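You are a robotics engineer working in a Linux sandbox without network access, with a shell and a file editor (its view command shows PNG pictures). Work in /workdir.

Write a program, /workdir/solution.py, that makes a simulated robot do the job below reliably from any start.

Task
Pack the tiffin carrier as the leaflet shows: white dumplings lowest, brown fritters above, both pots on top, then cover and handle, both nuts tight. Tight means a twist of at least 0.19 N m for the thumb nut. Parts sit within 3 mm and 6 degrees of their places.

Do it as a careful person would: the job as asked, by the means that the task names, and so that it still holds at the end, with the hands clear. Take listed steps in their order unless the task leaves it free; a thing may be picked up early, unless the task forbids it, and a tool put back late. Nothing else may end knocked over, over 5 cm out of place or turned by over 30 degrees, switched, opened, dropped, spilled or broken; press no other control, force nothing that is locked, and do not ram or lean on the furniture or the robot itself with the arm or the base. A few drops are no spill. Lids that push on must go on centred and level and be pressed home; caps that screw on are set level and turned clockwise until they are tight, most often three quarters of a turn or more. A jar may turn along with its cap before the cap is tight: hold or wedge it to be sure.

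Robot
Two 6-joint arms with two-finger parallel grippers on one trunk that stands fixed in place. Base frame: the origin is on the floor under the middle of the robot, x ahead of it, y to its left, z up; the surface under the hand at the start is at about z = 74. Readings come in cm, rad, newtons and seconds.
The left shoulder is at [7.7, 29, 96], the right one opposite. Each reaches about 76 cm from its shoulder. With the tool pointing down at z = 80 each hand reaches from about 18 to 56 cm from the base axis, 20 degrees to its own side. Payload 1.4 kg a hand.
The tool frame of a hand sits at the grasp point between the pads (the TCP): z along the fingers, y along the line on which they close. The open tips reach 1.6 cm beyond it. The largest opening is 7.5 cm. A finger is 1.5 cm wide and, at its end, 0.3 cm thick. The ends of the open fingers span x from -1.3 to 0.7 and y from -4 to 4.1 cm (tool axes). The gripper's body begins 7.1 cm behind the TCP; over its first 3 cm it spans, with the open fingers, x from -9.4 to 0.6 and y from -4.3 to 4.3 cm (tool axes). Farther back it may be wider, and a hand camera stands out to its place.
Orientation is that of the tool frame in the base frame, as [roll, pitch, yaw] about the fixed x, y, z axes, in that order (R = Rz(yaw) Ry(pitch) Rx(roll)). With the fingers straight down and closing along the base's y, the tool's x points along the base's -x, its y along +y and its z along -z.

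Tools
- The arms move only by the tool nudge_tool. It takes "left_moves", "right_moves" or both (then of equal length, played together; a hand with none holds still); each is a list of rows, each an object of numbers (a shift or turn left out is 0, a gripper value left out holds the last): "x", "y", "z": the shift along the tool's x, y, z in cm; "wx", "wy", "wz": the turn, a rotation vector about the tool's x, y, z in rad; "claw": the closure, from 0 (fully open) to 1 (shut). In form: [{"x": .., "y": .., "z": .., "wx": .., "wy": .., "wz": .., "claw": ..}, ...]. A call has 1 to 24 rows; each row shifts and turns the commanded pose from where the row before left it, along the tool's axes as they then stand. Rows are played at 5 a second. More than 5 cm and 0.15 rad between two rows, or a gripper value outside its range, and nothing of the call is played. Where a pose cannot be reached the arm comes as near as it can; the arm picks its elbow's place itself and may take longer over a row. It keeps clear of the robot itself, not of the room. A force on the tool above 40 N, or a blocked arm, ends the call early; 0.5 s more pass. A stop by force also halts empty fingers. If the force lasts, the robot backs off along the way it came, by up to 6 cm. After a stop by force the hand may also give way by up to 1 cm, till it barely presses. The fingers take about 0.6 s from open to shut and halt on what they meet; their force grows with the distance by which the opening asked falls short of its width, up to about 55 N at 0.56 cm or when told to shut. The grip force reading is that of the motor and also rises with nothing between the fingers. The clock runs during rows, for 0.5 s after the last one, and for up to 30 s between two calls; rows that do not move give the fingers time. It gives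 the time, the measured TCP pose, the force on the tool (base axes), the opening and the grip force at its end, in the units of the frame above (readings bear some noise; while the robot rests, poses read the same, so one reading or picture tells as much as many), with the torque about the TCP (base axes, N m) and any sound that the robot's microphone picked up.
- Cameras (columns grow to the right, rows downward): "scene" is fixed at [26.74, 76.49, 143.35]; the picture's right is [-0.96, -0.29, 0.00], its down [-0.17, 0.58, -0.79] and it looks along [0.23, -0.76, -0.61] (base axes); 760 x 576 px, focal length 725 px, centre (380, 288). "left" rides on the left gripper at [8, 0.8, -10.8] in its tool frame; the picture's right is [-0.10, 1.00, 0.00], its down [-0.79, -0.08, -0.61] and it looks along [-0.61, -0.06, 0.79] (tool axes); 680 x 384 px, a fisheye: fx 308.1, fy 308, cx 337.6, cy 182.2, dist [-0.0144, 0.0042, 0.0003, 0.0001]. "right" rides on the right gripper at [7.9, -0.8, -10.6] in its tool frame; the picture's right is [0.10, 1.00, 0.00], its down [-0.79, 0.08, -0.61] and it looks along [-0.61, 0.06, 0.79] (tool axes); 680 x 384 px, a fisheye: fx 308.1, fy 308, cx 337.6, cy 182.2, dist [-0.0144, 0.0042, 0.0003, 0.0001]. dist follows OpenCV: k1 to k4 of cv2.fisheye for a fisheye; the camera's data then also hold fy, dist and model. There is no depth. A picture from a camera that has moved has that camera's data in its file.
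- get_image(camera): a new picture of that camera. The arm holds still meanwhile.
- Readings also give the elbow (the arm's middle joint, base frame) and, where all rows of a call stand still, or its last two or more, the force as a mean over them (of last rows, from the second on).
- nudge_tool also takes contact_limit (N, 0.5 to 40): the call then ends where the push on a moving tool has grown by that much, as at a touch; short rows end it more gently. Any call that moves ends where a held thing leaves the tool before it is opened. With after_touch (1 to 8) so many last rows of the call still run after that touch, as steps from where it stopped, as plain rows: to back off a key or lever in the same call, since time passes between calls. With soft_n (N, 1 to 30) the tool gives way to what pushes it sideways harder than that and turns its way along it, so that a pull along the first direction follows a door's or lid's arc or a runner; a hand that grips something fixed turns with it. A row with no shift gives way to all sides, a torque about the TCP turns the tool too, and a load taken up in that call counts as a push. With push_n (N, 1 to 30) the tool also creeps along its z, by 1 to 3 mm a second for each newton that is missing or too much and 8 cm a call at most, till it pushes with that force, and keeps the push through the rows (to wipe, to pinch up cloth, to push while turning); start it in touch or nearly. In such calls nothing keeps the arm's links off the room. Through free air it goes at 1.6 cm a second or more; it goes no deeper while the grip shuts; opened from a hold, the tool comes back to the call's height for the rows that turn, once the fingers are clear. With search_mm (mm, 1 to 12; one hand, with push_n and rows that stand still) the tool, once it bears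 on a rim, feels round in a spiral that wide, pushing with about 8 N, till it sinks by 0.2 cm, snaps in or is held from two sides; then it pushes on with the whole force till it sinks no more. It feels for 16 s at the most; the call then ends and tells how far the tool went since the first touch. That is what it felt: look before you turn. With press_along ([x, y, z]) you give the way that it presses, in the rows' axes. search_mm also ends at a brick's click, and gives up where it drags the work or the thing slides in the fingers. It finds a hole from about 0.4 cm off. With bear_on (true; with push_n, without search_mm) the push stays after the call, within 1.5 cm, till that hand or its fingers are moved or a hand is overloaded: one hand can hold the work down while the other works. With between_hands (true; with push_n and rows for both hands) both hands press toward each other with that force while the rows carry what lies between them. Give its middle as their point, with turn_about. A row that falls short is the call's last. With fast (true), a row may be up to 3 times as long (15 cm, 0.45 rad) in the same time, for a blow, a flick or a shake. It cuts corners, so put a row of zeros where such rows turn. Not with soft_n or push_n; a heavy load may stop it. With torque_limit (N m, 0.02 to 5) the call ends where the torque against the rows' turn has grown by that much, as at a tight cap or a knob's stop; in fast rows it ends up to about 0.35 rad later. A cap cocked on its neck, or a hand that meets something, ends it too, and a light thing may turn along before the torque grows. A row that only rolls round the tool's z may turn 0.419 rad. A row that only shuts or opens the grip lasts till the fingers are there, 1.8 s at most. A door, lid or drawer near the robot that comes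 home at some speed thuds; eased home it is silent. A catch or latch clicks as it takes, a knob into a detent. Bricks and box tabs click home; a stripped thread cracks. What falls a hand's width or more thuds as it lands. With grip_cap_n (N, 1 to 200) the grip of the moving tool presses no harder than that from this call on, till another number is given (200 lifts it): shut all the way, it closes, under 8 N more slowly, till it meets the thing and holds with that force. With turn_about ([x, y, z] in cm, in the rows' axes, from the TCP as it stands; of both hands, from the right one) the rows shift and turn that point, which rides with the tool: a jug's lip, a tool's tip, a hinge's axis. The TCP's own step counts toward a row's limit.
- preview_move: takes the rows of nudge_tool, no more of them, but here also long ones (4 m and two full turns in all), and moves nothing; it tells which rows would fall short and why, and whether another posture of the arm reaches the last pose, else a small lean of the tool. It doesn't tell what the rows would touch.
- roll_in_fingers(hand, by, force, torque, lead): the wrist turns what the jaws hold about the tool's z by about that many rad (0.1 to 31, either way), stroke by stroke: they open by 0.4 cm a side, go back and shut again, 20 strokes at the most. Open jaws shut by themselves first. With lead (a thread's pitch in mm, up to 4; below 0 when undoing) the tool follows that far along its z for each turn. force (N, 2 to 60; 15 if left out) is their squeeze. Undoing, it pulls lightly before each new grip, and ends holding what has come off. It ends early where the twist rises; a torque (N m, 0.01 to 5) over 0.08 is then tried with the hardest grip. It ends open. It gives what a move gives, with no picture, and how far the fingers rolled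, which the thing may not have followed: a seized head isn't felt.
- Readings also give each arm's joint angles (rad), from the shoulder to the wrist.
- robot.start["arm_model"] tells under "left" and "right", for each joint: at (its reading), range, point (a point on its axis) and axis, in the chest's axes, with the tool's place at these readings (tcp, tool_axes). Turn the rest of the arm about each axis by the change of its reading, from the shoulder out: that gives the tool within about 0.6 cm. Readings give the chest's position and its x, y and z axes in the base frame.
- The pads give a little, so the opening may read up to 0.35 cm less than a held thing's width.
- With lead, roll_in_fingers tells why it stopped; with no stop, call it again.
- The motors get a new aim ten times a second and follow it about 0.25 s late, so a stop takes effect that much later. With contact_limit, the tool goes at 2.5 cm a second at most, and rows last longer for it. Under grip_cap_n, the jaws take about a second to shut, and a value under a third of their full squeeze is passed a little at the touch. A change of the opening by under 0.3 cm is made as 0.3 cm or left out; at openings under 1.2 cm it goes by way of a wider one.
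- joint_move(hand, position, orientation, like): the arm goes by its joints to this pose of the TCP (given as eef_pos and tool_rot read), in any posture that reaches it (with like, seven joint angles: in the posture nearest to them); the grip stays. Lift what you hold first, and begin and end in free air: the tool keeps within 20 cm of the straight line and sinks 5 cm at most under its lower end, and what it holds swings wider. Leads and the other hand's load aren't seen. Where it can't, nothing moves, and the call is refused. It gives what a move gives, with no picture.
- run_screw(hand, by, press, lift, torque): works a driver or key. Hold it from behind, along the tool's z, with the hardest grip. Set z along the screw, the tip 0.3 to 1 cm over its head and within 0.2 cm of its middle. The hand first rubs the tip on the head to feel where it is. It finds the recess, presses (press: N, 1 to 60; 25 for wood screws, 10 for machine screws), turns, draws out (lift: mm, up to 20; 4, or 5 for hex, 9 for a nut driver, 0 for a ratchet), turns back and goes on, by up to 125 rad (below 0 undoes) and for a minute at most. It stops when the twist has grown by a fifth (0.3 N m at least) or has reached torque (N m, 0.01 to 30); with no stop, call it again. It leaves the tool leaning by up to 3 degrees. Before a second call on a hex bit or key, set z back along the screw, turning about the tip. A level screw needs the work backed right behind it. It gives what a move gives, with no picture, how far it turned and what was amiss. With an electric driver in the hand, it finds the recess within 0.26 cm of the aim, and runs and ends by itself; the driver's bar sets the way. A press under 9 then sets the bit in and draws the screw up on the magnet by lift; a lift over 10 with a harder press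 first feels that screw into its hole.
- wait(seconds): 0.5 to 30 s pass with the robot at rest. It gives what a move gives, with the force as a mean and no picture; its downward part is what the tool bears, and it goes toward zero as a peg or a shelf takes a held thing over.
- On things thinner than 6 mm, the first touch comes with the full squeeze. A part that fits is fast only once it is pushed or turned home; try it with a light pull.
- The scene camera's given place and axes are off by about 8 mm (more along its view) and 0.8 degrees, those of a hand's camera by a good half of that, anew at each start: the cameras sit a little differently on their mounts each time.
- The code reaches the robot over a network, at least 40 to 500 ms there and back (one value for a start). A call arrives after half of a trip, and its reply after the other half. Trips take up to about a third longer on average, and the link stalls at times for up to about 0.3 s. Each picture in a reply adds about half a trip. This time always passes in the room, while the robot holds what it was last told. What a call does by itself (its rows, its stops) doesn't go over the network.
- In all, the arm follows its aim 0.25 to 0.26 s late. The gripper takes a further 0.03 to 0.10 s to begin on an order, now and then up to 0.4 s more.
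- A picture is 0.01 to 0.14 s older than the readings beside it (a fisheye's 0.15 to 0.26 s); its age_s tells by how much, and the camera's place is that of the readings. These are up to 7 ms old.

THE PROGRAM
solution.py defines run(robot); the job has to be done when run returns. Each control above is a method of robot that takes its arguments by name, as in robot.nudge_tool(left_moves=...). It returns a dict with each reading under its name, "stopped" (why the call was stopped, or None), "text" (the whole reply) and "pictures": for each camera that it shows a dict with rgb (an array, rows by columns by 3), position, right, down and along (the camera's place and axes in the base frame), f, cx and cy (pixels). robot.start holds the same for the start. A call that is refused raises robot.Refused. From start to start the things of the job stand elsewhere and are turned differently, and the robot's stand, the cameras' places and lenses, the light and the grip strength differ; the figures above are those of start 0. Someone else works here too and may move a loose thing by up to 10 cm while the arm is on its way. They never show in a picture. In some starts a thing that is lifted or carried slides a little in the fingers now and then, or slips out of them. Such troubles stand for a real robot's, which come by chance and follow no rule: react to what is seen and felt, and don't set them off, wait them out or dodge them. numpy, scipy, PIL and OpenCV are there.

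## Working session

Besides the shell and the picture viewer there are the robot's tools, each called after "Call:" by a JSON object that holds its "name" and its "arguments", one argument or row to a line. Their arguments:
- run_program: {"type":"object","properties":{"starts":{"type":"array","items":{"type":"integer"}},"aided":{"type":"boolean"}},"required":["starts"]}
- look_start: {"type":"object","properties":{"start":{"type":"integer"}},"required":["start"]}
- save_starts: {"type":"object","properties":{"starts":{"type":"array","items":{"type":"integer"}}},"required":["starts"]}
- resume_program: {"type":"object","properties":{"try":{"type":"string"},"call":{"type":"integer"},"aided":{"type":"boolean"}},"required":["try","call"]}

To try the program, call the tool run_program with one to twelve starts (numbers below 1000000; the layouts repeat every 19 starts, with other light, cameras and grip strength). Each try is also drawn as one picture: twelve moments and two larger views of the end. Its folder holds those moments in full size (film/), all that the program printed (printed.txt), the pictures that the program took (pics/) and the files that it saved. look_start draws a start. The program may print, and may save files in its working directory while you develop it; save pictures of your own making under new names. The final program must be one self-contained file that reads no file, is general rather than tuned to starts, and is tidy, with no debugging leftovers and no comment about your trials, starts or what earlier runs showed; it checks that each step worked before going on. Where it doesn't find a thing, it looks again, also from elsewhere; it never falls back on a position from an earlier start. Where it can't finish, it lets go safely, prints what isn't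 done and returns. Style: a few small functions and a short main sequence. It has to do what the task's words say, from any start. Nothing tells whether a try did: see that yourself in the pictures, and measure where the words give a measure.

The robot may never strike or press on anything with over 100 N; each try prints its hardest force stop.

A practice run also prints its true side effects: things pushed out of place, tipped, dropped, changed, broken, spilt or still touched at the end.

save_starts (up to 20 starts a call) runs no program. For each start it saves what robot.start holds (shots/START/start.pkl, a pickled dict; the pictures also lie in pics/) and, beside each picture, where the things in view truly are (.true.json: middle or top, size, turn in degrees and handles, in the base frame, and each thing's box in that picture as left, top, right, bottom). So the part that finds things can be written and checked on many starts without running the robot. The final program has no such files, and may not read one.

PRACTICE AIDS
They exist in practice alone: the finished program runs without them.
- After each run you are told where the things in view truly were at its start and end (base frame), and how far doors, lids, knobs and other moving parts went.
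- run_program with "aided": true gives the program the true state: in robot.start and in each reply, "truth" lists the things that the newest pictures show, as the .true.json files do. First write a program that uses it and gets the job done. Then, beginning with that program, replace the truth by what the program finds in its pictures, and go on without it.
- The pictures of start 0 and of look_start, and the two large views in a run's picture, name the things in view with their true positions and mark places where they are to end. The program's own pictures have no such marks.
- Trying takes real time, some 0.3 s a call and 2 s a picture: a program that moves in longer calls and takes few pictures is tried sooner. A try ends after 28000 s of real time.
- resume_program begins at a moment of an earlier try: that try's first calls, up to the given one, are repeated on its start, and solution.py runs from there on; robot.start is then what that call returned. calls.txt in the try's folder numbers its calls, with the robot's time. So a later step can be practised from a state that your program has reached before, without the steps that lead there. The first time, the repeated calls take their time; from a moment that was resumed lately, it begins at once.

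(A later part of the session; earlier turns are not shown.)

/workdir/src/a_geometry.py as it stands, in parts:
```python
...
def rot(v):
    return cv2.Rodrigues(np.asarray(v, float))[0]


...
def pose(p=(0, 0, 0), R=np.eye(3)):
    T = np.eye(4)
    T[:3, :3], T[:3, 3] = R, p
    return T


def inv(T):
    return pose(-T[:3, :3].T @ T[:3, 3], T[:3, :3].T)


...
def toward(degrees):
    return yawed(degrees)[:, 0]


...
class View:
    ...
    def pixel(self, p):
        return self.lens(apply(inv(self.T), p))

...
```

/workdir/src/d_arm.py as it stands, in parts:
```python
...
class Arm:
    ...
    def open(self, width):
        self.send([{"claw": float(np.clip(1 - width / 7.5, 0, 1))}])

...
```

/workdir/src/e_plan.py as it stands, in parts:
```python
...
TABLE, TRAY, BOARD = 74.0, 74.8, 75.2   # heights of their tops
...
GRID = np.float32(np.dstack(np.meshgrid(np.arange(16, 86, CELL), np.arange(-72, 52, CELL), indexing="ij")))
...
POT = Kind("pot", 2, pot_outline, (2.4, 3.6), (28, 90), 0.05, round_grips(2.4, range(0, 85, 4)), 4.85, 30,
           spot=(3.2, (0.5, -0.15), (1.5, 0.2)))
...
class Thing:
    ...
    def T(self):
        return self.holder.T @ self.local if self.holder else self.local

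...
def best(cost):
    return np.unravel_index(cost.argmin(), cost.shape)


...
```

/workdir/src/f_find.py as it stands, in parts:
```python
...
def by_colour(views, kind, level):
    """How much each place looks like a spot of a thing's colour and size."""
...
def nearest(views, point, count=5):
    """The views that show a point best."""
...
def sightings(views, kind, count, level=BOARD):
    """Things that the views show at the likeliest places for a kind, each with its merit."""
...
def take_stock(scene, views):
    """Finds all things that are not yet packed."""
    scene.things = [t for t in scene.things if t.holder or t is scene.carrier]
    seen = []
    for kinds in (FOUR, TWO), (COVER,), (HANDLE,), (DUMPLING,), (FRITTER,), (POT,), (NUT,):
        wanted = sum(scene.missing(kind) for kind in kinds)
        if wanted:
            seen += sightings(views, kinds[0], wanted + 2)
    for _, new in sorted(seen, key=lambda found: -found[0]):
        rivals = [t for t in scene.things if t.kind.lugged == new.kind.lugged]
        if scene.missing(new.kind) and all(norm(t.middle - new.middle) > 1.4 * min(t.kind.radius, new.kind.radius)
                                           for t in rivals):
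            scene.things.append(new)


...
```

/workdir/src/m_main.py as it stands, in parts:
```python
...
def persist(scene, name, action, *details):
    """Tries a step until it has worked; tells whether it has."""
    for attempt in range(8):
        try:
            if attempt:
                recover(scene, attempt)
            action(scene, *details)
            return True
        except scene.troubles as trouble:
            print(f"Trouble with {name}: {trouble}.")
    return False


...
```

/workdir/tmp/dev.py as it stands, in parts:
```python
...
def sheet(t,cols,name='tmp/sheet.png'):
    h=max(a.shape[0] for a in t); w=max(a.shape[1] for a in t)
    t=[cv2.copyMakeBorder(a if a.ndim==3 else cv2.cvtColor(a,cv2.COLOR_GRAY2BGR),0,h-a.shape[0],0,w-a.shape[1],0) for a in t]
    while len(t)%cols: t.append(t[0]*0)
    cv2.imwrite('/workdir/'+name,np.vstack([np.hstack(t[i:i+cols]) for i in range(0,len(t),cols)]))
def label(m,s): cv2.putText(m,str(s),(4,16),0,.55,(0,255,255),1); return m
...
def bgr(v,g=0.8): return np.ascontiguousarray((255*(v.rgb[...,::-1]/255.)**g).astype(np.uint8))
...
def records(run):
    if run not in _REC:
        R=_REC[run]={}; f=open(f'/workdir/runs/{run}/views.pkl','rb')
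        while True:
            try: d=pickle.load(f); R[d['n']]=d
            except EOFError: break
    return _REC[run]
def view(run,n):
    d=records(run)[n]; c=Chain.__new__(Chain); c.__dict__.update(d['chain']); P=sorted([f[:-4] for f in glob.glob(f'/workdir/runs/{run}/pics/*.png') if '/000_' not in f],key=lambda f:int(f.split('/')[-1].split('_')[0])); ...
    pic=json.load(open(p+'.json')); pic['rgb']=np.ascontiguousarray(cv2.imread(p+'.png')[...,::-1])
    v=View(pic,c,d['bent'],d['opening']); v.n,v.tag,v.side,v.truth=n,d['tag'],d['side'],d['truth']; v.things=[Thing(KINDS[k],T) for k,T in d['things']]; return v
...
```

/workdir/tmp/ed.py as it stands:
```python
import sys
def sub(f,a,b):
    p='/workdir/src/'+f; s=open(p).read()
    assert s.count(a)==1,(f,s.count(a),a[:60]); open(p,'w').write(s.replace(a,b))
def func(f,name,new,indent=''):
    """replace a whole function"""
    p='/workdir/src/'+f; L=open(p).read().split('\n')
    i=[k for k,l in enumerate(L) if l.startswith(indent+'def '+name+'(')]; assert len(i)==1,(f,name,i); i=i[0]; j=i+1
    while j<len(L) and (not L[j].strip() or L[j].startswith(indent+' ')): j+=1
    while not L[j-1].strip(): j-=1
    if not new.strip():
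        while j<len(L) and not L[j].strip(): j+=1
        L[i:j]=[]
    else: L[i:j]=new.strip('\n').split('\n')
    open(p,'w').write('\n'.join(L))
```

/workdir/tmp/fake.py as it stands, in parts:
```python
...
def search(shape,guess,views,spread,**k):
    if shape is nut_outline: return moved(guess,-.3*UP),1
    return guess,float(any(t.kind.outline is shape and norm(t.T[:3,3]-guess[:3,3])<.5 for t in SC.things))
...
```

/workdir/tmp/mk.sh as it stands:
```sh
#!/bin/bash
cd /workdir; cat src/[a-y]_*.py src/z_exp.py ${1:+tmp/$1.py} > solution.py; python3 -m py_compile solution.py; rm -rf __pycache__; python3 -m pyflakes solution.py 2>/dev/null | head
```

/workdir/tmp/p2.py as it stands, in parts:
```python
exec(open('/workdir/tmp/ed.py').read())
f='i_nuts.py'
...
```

```bash
cd /workdir; sed -n '1,/^def take_stock/p' src/f_find.py; sed -n '70,200p' tmp/dev.py | grep -A12 "^def records\|^def view(" | head -40
```

```text
# ---------------------------------------------------------------- finding the things

def from_above(views, z, feature, glare=1.0):
    """A feature of the pictures, mapped onto a level. Near and steep views count most."""
    points = np.dstack([GRID, np.full(GRID.shape[:2], z, np.float32)])
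    total, weights = 0, 1e-4
    for view in [view for view in views if view.T[2, 2] < -0.4]:
        pixel, sight = view.pixel(points).astype(np.float32), (view.T[:3, 3] - points).astype(np.float32)
        rgb, shown = cv2.remap(view.rgb, pixel, None, cv2.INTER_LINEAR), cv2.remap(view.mask, pixel, None, cv2.INTER_NEAREST)
        weight = shown * (30 * sight[..., 2] / (sight ** 2).sum(-1)) ** 4 * np.where(rgb[..., 1] > 245, glare, 1)
        total, weights = total + weight[..., None] * feature(np.log(rgb / view.chain.white + 0.03)), weights + weight
    return np.float32(total / weights[..., None])


def grain(logs):
    """How clear an edge is at each place, as a vector at twice the angle of its normal."""
    dx, dy = (cv2.Sobel(logs, -1, *order) for order in ((0, 1), (1, 0)))
    xx, yy, xy = (cv2.GaussianBlur(p.sum(-1), (0, 0), 0.8) for p in (dx * dx, dy * dy, dx * dy))
    return np.dstack([xx - yy, 2 * xy]) / (xx + yy + 0.3)[..., None]


def by_edges(views, kind, level):
    """How well a thing's level edges match at each place, and at which yaw."""
    z = 0.45 if kind is HANDLE else kind.height
    o = kind.outline(np.array([0, 1, 99.0]))
    o = o[(abs(o[:, 2] - z) < 0.3) & (abs(o[:, 5]) < 0.1) & (norm(o[:, :2]) > 3)]
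    field, scores = from_above(views, level + z, grain), []
    yaws = np.arange(0, 180, 6 if kind is HANDLE else 30)
    for yaw in yaws:
        cells = tuple((o[:, :3] @ yawed(yaw)[:2].T / CELL + 40.5).astype(int).T)
        angle, kernel = 2 * np.radians(bearing(o[:, 3:6].T) + yaw + 90), np.zeros((81, 81, 2), np.float32)
        np.add.at(kernel, cells, np.c_[np.cos(angle), np.sin(angle)] / len(o))
        scores.append(sum(cv2.filter2D(field[..., k], -1, cv2.GaussianBlur(kernel[..., k], (0, 0), 1)) for k in (0, 1)))
    return np.max(scores, 0), yaws[np.argmax(scores, 0)]


def coloured(views, z, low, high, glare=0.03):
    """How much of each place has a colour within bounds of log(red/green) and log(green/blue)."""
    def likeness(logs):
        colour = -np.diff(logs)
        return np.clip(0.5 + np.minimum(colour - low, high - colour).min(-1, keepdims=True) / 0.06, 0, 1)
    return from_above(views, z, likeness, glare)[..., 0]


def by_colour(views, kind, level):
    """How much each place looks like a spot of a thing's colour and size."""
    z, low, high = kind.spot
    away = norm(np.dstack(np.mgrid[-16:17, -16:17])) * CELL / kind.radius
    spot, rim = away < 0.9, (away > 1.2) & (away < 1.6)
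    likeness = coloured(views, level + z, low, high, 1 if kind is DUMPLING else 0.03)
    score = cv2.filter2D(likeness, -1, spot / spot.sum() - rim / rim.sum())
    return score, 0 * score


def floor_map(views):
    """The height of the table, its two boards and the tray at each place."""
    floor, table = np.full(GRID.shape[:2], TABLE), coloured(views, TRAY, (-0.3, -0.02), (-0.1, 0.2))
    offsets, yaws = np.dstack(np.mgrid[-90:91, -90:91]) * CELL, np.arange(-18, 19, 1.5)

    def inside(points, yaw, half):
        return np.clip((half - abs(points @ yawed(yaw)[:2, :2])).min(-1) / CELL + 0.5, 0, 1)

    for count, top, half, colour in ((2, BOARD, (15, 14.3), [(0.1, -0.03), (0.34, 0.2)]),
                                     (1, TRAY, (6.5, 13), [(-0.5, 0.25), (-0.12, 0.9)])):
        field = coloured(views, top, *colour) - table
        score = np.array([cv2.filter2D(field, -1, inside(offsets, yaw, half)) for yaw in yaws])
        for _ in range(count):
            k, *cell = best(-score)
            points = GRID - GRID[tuple(cell)]
            floor[inside(points, yaws[k], half) > 0.5] = BOARD
            floor[inside(points, yaws[k], np.array(half) - 0.7) > 0.5] = top
            score[:, norm(points) < 35] = -np.inf
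    return floor


def nearest(views, point, count=5):
    """The views that show a point best."""
    def worth(view):
        sight = view.T[:3, 3] - point
        around = view.pixel(point + ring(1.5, 0, n=8)[:, :3])
        return sample(view.mask, around[None]).mean() * np.sqrt(max(unit(sight)[2], 0)) / norm(sight)
    views = sorted(views, key=worth, reverse=True)[:count]
    return [view for view in views if worth(view) >= 0.55 * worth(views[0])]


def size_up(kind, guess, views):
    """The pose of a thing that lies near a guess in any attitude, and the share of its outline that fits."""
    middle = pose(kind.height / 2 * UP)
    centre = (guess @ middle)[:3, 3]
    views = nearest(views, centre)
    spread = leeway(0.7, (3, 3, 5) if kind.lugged else 0.1 if kind.soft else (12, 12, 0.1))
    T, share = search(kind.outline, guess, views, spread, tries=5)
    for lean in kind.leans:
        for heading in range(0, 360, 45 if lean < 180 else 120) if share < 0.8 or kind is NUT else ():
            start = pose(centre, rot(np.radians(lean) * toward(heading)) @ guess[:3, :3]) @ inv(middle)
            T, share = max((T, share), search(kind.outline, start, views, spread, tries=2), key=lambda f: f[1])
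    return by_lugs(kind.outline, T, views, 90) if kind.radius == 7 and share > 0.3 else (T, share)


def wells_outline(kind, eye):
    return past(np.concatenate([ring(RINGS[kind], 1, well[:2], 20) for well in WELLS[kind]]),
                eye, 6.9, 0, 4.55, True)


def sightings(views, kind, count, level=BOARD):
    """Things that the views show at the likeliest places for a kind, each with its merit."""
    score, yaw = (by_colour if kind.spot else by_edges)(views, kind, level)
    for _ in range(count):
        cell = best(-score)
        if score[cell] < 0.2:
            break
        T, share = size_up(kind, pose([*GRID[cell], level], yawed(yaw[cell])), views)
        print('   seen',kind.name,GRID[cell],round(score[cell],2),T[:3,3],round(tilt(T)),round(share,2))  #D
        if share > (0.5 if kind in WELLS else 0.58):
            kinds = [kind] if kind not in WELLS else WELLS
            sort = max(kinds, key=lambda k: k not in WELLS or support(lambda eye: wells_outline(k, eye), T,
                                                                       nearest(views, T[:3, 3])))
            yield share + score[cell] * (1 if kind.spot else 0.5), Thing(sort, T)
        score[norm(GRID - GRID[cell]) < 1.4 * kind.radius] = 0


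def take_stock(scene, views):
def records(run):
    if run not in _REC:
        R=_REC[run]={}; f=open(f'/workdir/runs/{run}/views.pkl','rb')
        while True:
            try: d=pickle.load(f); R[d['n']]=d
            except EOFError: break
    return _REC[run]
def view(run,n):
    d=records(run)[n]; c=Chain.__new__(Chain); c.__dict__.update(d['chain']); P=sorted([f[:-4] for f in glob.glob(f'/workdir/runs/{run}/pics/*.png') if '/000_' not in f],key=lambda f:int(f.split('/')[-1].split('_')[0])); N=sorted(records(run)); p=P[N.index(n)-len(N)]; assert p.endswith(d['side'])
    pic=json.load(open(p+'.json')); pic['rgb']=np.ascontiguousarray(cv2.imread(p+'.png')[...,::-1])
    v=View(pic,c,d['bent'],d['opening']); v.n,v.tag,v.side,v.truth=n,d['tag'],d['side'],d['truth']; v.things=[Thing(KINDS[k],T) for k,T in d['things']]; return v
def overlay(v,things=None,s=1,near=16):
    m=cv2.resize(bgr(v),None,fx=s,fy=s,interpolation=cv2.INTER_CUBIC)
    for t in (v.things if things is None else things):
        if things is not None or norm(t.T[:2,3]-v.hand[:2,3])<near:
            o=t.kind.outline(apply(inv(t.T),v.T[:3,3])); dots(m,v.pixel(apply(t.T,o[:,:3])),s=s,r=int(s>1))
    return label(np.ascontiguousarray(m[::-1,::-1]),f'{v.n} {v.tag} {v.side}')
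def ck(run,k): return pickle.load(open(f'/workdir/runs/{run}/ck{k}.pkl','rb'))
```

```bash
cd /workdir; cat > tmp/t70.py <<'E'
exec(open('/workdir/tmp/dev.py').read())
run='044_start13'; R=records(run)
ns=[n for n in sorted(R) if 1071<n<1135 and R[n]['tag']=='tour']
V=[view(run,n) for n in ns]
for v in V:
    p=[t for t in v.truth if 'chut' in t['name']]; print(v.n,v.side,v.T[:3,3].round(0),[(t['centre'],t['tilt'],t['yaw']) for t in p])
P=np.array([56.8,2.8,76.4]); t=[]
for v in nearest(V,P,4)+[view(run,1063)]:
    u=v.pixel((P if v.n!=1063 else np.array([60.9,9.6,76.5]))[None])[0].astype(int); m=cv2.copyMakeBorder(bgr(v),100,100,100,100,0)[u[1]+20:u[1]+180,u[0]+20:u[0]+180]
    t.append(label(np.ascontiguousarray(cv2.resize(m,None,fx=2.5,fy=2.5,interpolation=cv2.INTER_CUBIC)[::-1,::-1]),v.n))
sc,_=by_colour(V,POT,BOARD); m=np.uint8(np.clip(sc*400,0,255))[100:220,240:360]; t.append(cv2.resize(m,(400,400),interpolation=0)); print(sc.max(),GRID[best(-sc)])
sheet(t,3)
E
python3 tmp/t70.py
```

```text
1087 right [ 22. -18. 110.] [([56.8, 2.8, 76.4], 88, 27.0), ([54.2, -4.4, 86.2], 0, -101.0)]
1090 right [ 20. -35. 110.] [([56.8, 2.8, 76.4], 88, 27.0), ([54.2, -4.4, 86.2], 0, -101.0)]
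1093 right [ 32. -36. 109.] [([56.8, 2.8, 76.4], 88, 27.0), ([54.2, -4.4, 86.2], 0, -101.0)]
1097 right [ 40. -45. 108.] [([56.8, 2.8, 76.4], 88, 27.0), ([54.2, -4.4, 86.2], 0, -101.0)]
1100 right [ 42. -32. 106.] [([56.8, 2.8, 76.4], 88, 27.0), ([54.2, -4.4, 86.2], 0, -101.0)]
1104 right [ 33. -18. 108.] [([56.8, 2.8, 76.4], 88, 27.0), ([54.2, -4.4, 86.2], 0, -101.0)]
1112 left [ 23.  10. 111.] [([56.8, 2.8, 76.4], 88, 27.0), ([54.2, -4.4, 86.2], 0, -101.0)]
1116 left [ 19.  29. 111.] [([56.8, 2.8, 76.4], 88, 27.0), ([54.2, -4.4, 86.2], 0, -101.0)]
1120 left [ 32.  28. 109.] [([56.8, 2.8, 76.4], 88, 27.0), ([54.2, -4.4, 86.2], 0, -101.0)]
1123 left [ 39.  37. 108.] [([56.8, 2.8, 76.4], 88, 27.0), ([54.2, -4.4, 86.2], 0, -101.0)]
1126 left [ 42.  24. 107.] [([56.8, 2.8, 76.4], 88, 27.0), ([54.2, -4.4, 86.2], 0, -101.0)]
1130 left [ 34.  10. 109.] [([56.8, 2.8, 76.4], 88, 27.0), ([54.2, -4.4, 86.2], 0, -101.0)]
0.1331864 [56.5  3.5]
```

View /workdir/tmp/sheet.png

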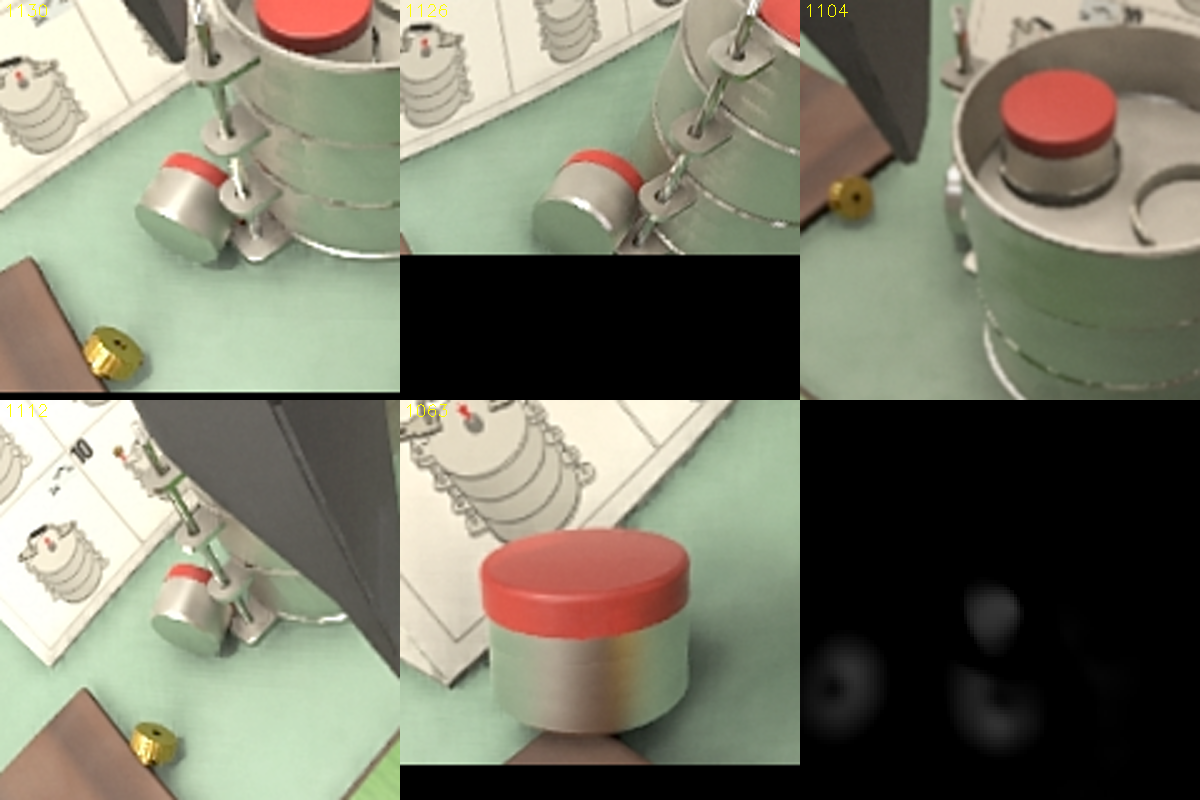

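```bash
cd /workdir; for d in runs/043_* runs/044_*; do echo "$d: $(grep -c '==== step' $d/out.txt) steps; $(grep '^Trouble' $d/out.txt | sed 's/Trouble with//; s/stopped in row [0-9]* //; s/; the comm.*//' | cut -c1-70 | uniq -c | sed 's/^ *//' | tr '\n' '|' | cut -c1-420)"; done; sed -n '/^def reach_costs/,$p' src/e_plan.py
```

```text
runs/043_start1: 1 steps; 8  the lowest tier: the right arm fell short.|8  taking the hands away: the right arm fell short.|
runs/043_start10: 5 steps; 1  the dumplings: the dumpling is not where it was expected.|1  the fritters: the fritter cannot be set into its well in this grip.|1  the fritters: the fritter is not where it was expected.|3  the top tier: the two-well tier is out of reach.|1  the top tier: the left arm does not reach [ 27.  -1. 100.].|3  the top tier: the two-well tier is out of reach.|1  the top tier: the left arm does not reach [ 27.  -1. 100.].
runs/043_start11: 4 steps; 1  the fritters: the fritter is not where it was expected.|2  the fritters: a fritter was not found.|1  the fritters: the fritter is out of reach.|2  the fritters: a fritter was not found.|1  the fritters: the fritter is out of reach.|1  the fritters: a fritter was not found.|
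runs/043_start13: 2 steps; 1  the dumplings: the right arm does not reach [56.5 -4.7 80.1].|7  the dumplings: there is no place to leave the dumpling.|7  taking the hands away: there is no place to leave the dumpling.|1  taking the hands away: the right arm does not reach [ 39.3 -13.1 110.|
runs/043_start15: 1 steps; 2  the lowest tier: the four-well tier does not sit right.|6  the lowest tier: a four-well tier was not found.|
runs/043_start16: 3 steps; 3  the lowest tier: the carrier is not where it was expected.|1  the dumplings: the dumpling cannot be set into its well in this grip.|8  the middle tier: the carrier is not where it was expected.|
runs/043_start17: 1 steps; 2  the lowest tier: the four-well tier does not sit right.|6  the lowest tier: a four-well tier was not found.|
runs/043_start4: 1 steps; 3  the lowest tier: the right arm fell short.|1  the lowest tier: the left arm does not reach [ 27.  -1. 100.].|3  the lowest tier: the right arm fell short.|1  the lowest tier: the left arm does not reach [ 27.  -1. 100.].|
runs/043_start5: 3 steps; 1  the middle tier: the carrier is not where it was expected.|1  the middle tier: the four-well tier does not sit right.|6  the middle tier: a four-well tier was not found.|
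runs/043_start7: 2 steps; 1  the dumplings: the dumpling is not where it was.|7  the dumplings: a dumpling was not found.|
runs/043_start8: 2 steps; 2  the dumplings: the dumpling cannot be set into its well in this grip.|6  the dumplings: there is no place to leave the dumpling.|8  taking the hands away: there is no place to leave the dumpling.|
runs/043_start9: 5 steps; 2  the dumplings: the dumpling cannot be set into its well in this grip.|1  the middle tier: (left hand): the held thing left the tool|3  the fritters: the fritter cannot be set into its well in this grip.|1  the top tier: the two-well tier does not sit right.|7  the top tier: a two-well tier was not found.|
runs/044_start0: 2 steps; 1  the lowest tier: the carrier is not where it was expected.|1  the dumplings: the fingers missed the dumpling.|7  the dumplings: the dumpling is out of reach.|
runs/044_start1: 2 steps; 4  the dumplings: the fingers missed the dumpling.|4  the dumplings: the dumpling is out of reach.|
runs/044_start10: 2 steps; 8  the dumplings: the fingers missed the dumpling.|
runs/044_start11: 2 steps; 1  the lowest tier: the left arm fell short.|8  the dumplings: the dumpling is out of reach.|
runs/044_start13: 6 steps; 2  the dumplings: the fingers missed the dumpling.|1  the top tier: the two-well tier does not go onto the rods.|1  the pots: (left hand): the held thing left the tool|7  the pots: the fingers missed the pot.|
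runs/044_start15: 2 steps; 1  the lowest tier: the carrier is not where it was expected.|2  the dumplings: the fingers missed the dumpling.|1  the dumplings: (right hand): the held thing left the tool|5  the dumplings: the fingers missed the dumpling.|
runs/044_start17: 2 steps; 1  the lowest tier: the carrier is not where it was expected.|1  the dumplings: the fingers missed the dumpling.|4  the dumplings: the dumpling is out of reach.|1  the dumplings: the fingers missed the dumpling.|2  the dumplings: the dumpling is out of reach.|
runs/044_start4: 8 steps; 1  the lowest tier: the four-well tier has turned in the fingers.|1  the middle tier: the four-well tier does not sit right.|1  the middle tier: the four-well tier does not go onto the rods.|
runs/044_start5: 2 steps; 8  the dumplings: the fingers missed the dumpling.|
runs/044_start6: 2 steps; 8  the dumplings: the dumpling is out of reach.|
runs/044_start7: 8 steps; 1  the fritters: the fingers missed the fritter.|
runs/044_start9: 2 steps; 8  the dumplings: the fingers missed the dumpling.|
def reach_costs(scene, arm, hands, opening, rises=(0, 4)):
    """The cost of poses for a hand that comes and leaves from above; it may stay a little high of them."""
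    cost = sum(strain(arm, pose(UP * rise) @ hands) for rise in rises) / len(rises)
    within = np.isfinite(cost)
    lack = np.maximum(0.2 - clearance(scene, hands[within], opening), 0)
    cost[within] += np.where(lack < 0.55, 2 * lack, np.inf)
    return cost


def hand_costs(scene, arm, part, T, grips, opening, rises=(0, 4)):
    """The cost of grips on a part at T, with the other things round it."""
    hands, obstacles = T @ grips, scene.obstacles(part)
    cost = reach_costs(scene, arm, hands, opening, rises) + 1 + grips[..., 2, 2]
    near, own = obstacles[norm(obstacles - T[:3, 3]) < 27], apply(T, part.kind.cloud)
    within = np.argwhere(np.isfinite(cost))
    for k in range(0, len(within), 40):
        k = tuple(within[k:k + 40].T)
        room = np.min([hand_room(arm, pose(UP * rise) @ hands[k], near, opening) for rise in rises]
                      + [hand_room(arm, hands[k], own)], 0)
        cost[k] += np.where(room > 0.05, 0.25 / np.maximum(room, 0.05), np.inf)
    if part.kind in WELLS:
        cost[abs(grips[..., 1, 3]) < 2.8] = np.inf      # not at the lugs
    return cost


def gape(part):
    """How far the fingers open to take a thing."""
    kind = part.kind
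    return kind.width + (2.4 if kind.lugged else 1.0 if isinstance(part.holder, Thing) else 1.8)


def alike(kind, cost):
    """For each grip, the least cost among the grips that are the same on this thing."""
    if not kind.lugged:
        return np.broadcast_to(cost.min(0), cost.shape)
    twin = np.roll(cost, 36, 0)
    return np.minimum(cost, np.roll(twin, len(LEANS), 1) if kind is HANDLE else twin)


def best(cost):
    return np.unravel_index(cost.argmin(), cost.shape)


def hover(hand):
    """Where a hand stands to look at a thing before it takes it."""
    return moved(hand @ pose([0, 0, -2]), 4 * UP)


def meeting(scene, kind, give, take):
    """The cost, both hands' grips, and the place in the air for passing a tier from the left to the right."""
    grips = kind.grips.reshape(-1, 4, 4)
    give, take = give.ravel(), take.ravel()
    lefts, rights = (np.argsort(cost)[:min(120, np.isfinite(cost).sum())] for cost in (give, take))
    if not len(lefts) or not len(rights):
        return [np.inf]
    away = {(x, y, 83): norm(scene.carrier.T[:2, 3] - (x, y)) for x in (30, 34, 38, 42) for y in (-16, -8, 0, 8, 16)}
    places = np.array([pose(spot) @ turn for spot in away if away[spot] > 22 for turn in TURNS[::2]])
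    hands = [places @ grips[k, None] for k in (lefts, rights)]
    left, right = (np.float32(strain(arm, T) + np.where((T @ [0, 0, -20, 1])[..., 1] * side > 8, 0, np.inf))
                   for arm, T, side in zip(scene.arms, hands, (1, -1)))
    least = np.array([(one + right).min(1) for one in left]) + give[lefts, None] + take[rights]
    for j, H in enumerate(grips[rights]):
        room = hand_room(scene.left, grips[lefts], np.r_[apply(H, HAND), apply(hover(H), HAND)], 2)
        least[:, j] += np.where(room > 4, 2 / np.maximum(room - 3, 1), np.inf)
    i, j = best(least)
    return least[i, j], grips[lefts[i]], grips[rights[j]], places[(left[i] + right[j]).argmin()]


def free_spots(scene, part):
    """Flat and free places on the boards and the tray that both arms reach well, or one of them."""
    lugged, floor, square = part.kind.lugged, scene.floor, np.ones((29, 29))
    flat = ((cv2.erode(floor, square) == cv2.dilate(floor, square)) & (floor > (TRAY if lugged else TABLE)))[::4, ::4]
    spots = np.dstack([GRID, floor])[::4, ::4][flat]
    spots = spots[cKDTree(scene.obstacles(part)[:, :2]).query(spots[:, :2])[0] > (8.2 if lugged else 6.5)]
    chosen = []
    for arms, count in (scene.arms, 6), ([scene.left], 9), ([scene.right], 12):
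        for spot in sorted(spots, key=lambda p: max(abs(norm((p - arm.chain.base)[:2]) - 42) for arm in arms)):
            if len(chosen) < count and all(norm(spot - other) > 5 for other in chosen):
                chosen.append(spot)
    return chosen
```

```bash
cd /workdir; cat > tmp/p3.py <<'E'
exec(open('/workdir/tmp/ed.py').read())
f='f_find.py'
sub(f,'''            start = pose(centre, rot(np.radians(lean) * toward(heading)) @ guess[:3, :3]) @ inv(middle)
            T, share = max((T, share), search(kind.outline, start, views, spread, tries=2), key=lambda f: f[1])
''','''            R = rot(np.radians(lean) * toward(heading)) @ guess[:3, :3]
            for back in (0, 2) if kind is POT and lean == 90 else (0,):     # a lying pot is spotted by its lid
                start = pose(centre - back * R[:, 2], R) @ inv(middle)
                T, share = max((T, share), search(kind.outline, start, views, spread, tries=2), key=lambda f: f[1])
''')
sub(f,'if score[cell] < 0.2:','if score[cell] < (0.06 if kind is POT else 0.2):')
sub(f,'wanted + 2)','wanted + 3)')
E
python3 tmp/p3.py; cat > tmp/t71.py <<'E'
exec(open('/workdir/tmp/dev.py').read())
run='044_start13'; R=records(run)
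for lo,hi in (1071,1135),(1147,1209),(1223,1290):
  V=[view(run,n) for n in sorted(R) if lo<n<hi and R[n]['tag']=='tour']
  for m,t in sightings(V,POT,4): print(m,t.middle,t.T[:3,2])
E
python3 tmp/t71.py
```

```text
   seen pot [56.5  3.5] 0.13 [57.73  2.2  75.72] 67 0.47
   seen pot [65.25  2.5 ] 0.12 [65.53  3.3  76.66] 95 0.31
   seen pot [61.25 -8.25] 0.12 [ 61.1  -12.41  77.7 ] 97 0.33
   seen pot [64.5  -9.25] 0.08 [60.7  -9.23 78.37] 75 0.31
   seen pot [61.25  0.25] 0.14 [62.55 -0.07 74.59] 31 0.33
   seen pot [64.5  2. ] 0.14 [61.75  1.27 76.98] 78 0.28
   seen pot [57.75  1.5 ] 0.1 [58.55 -0.26 76.71] 94 0.46
   seen pot [61.75 -9.25] 0.07 [ 65.86 -10.1   77.46] 94 0.28
   seen pot [57.25  2.75] 0.17 [55.45  5.26 76.49] 91 0.55
   seen pot [60.75 -7.75] 0.12 [ 63.4  -11.2   77.31] 86 0.35
   seen pot [ 61.25 -11.25] 0.09 [58.19 -7.84 77.91] 90 0.34
   seen pot [63.25 -5.5 ] 0.07 [63.21 -5.32 76.63] 15 0.34
```

```bash
cd /workdir; bash tmp/mk.sh; cp -r src old/src048
```

```text
(no output)
```

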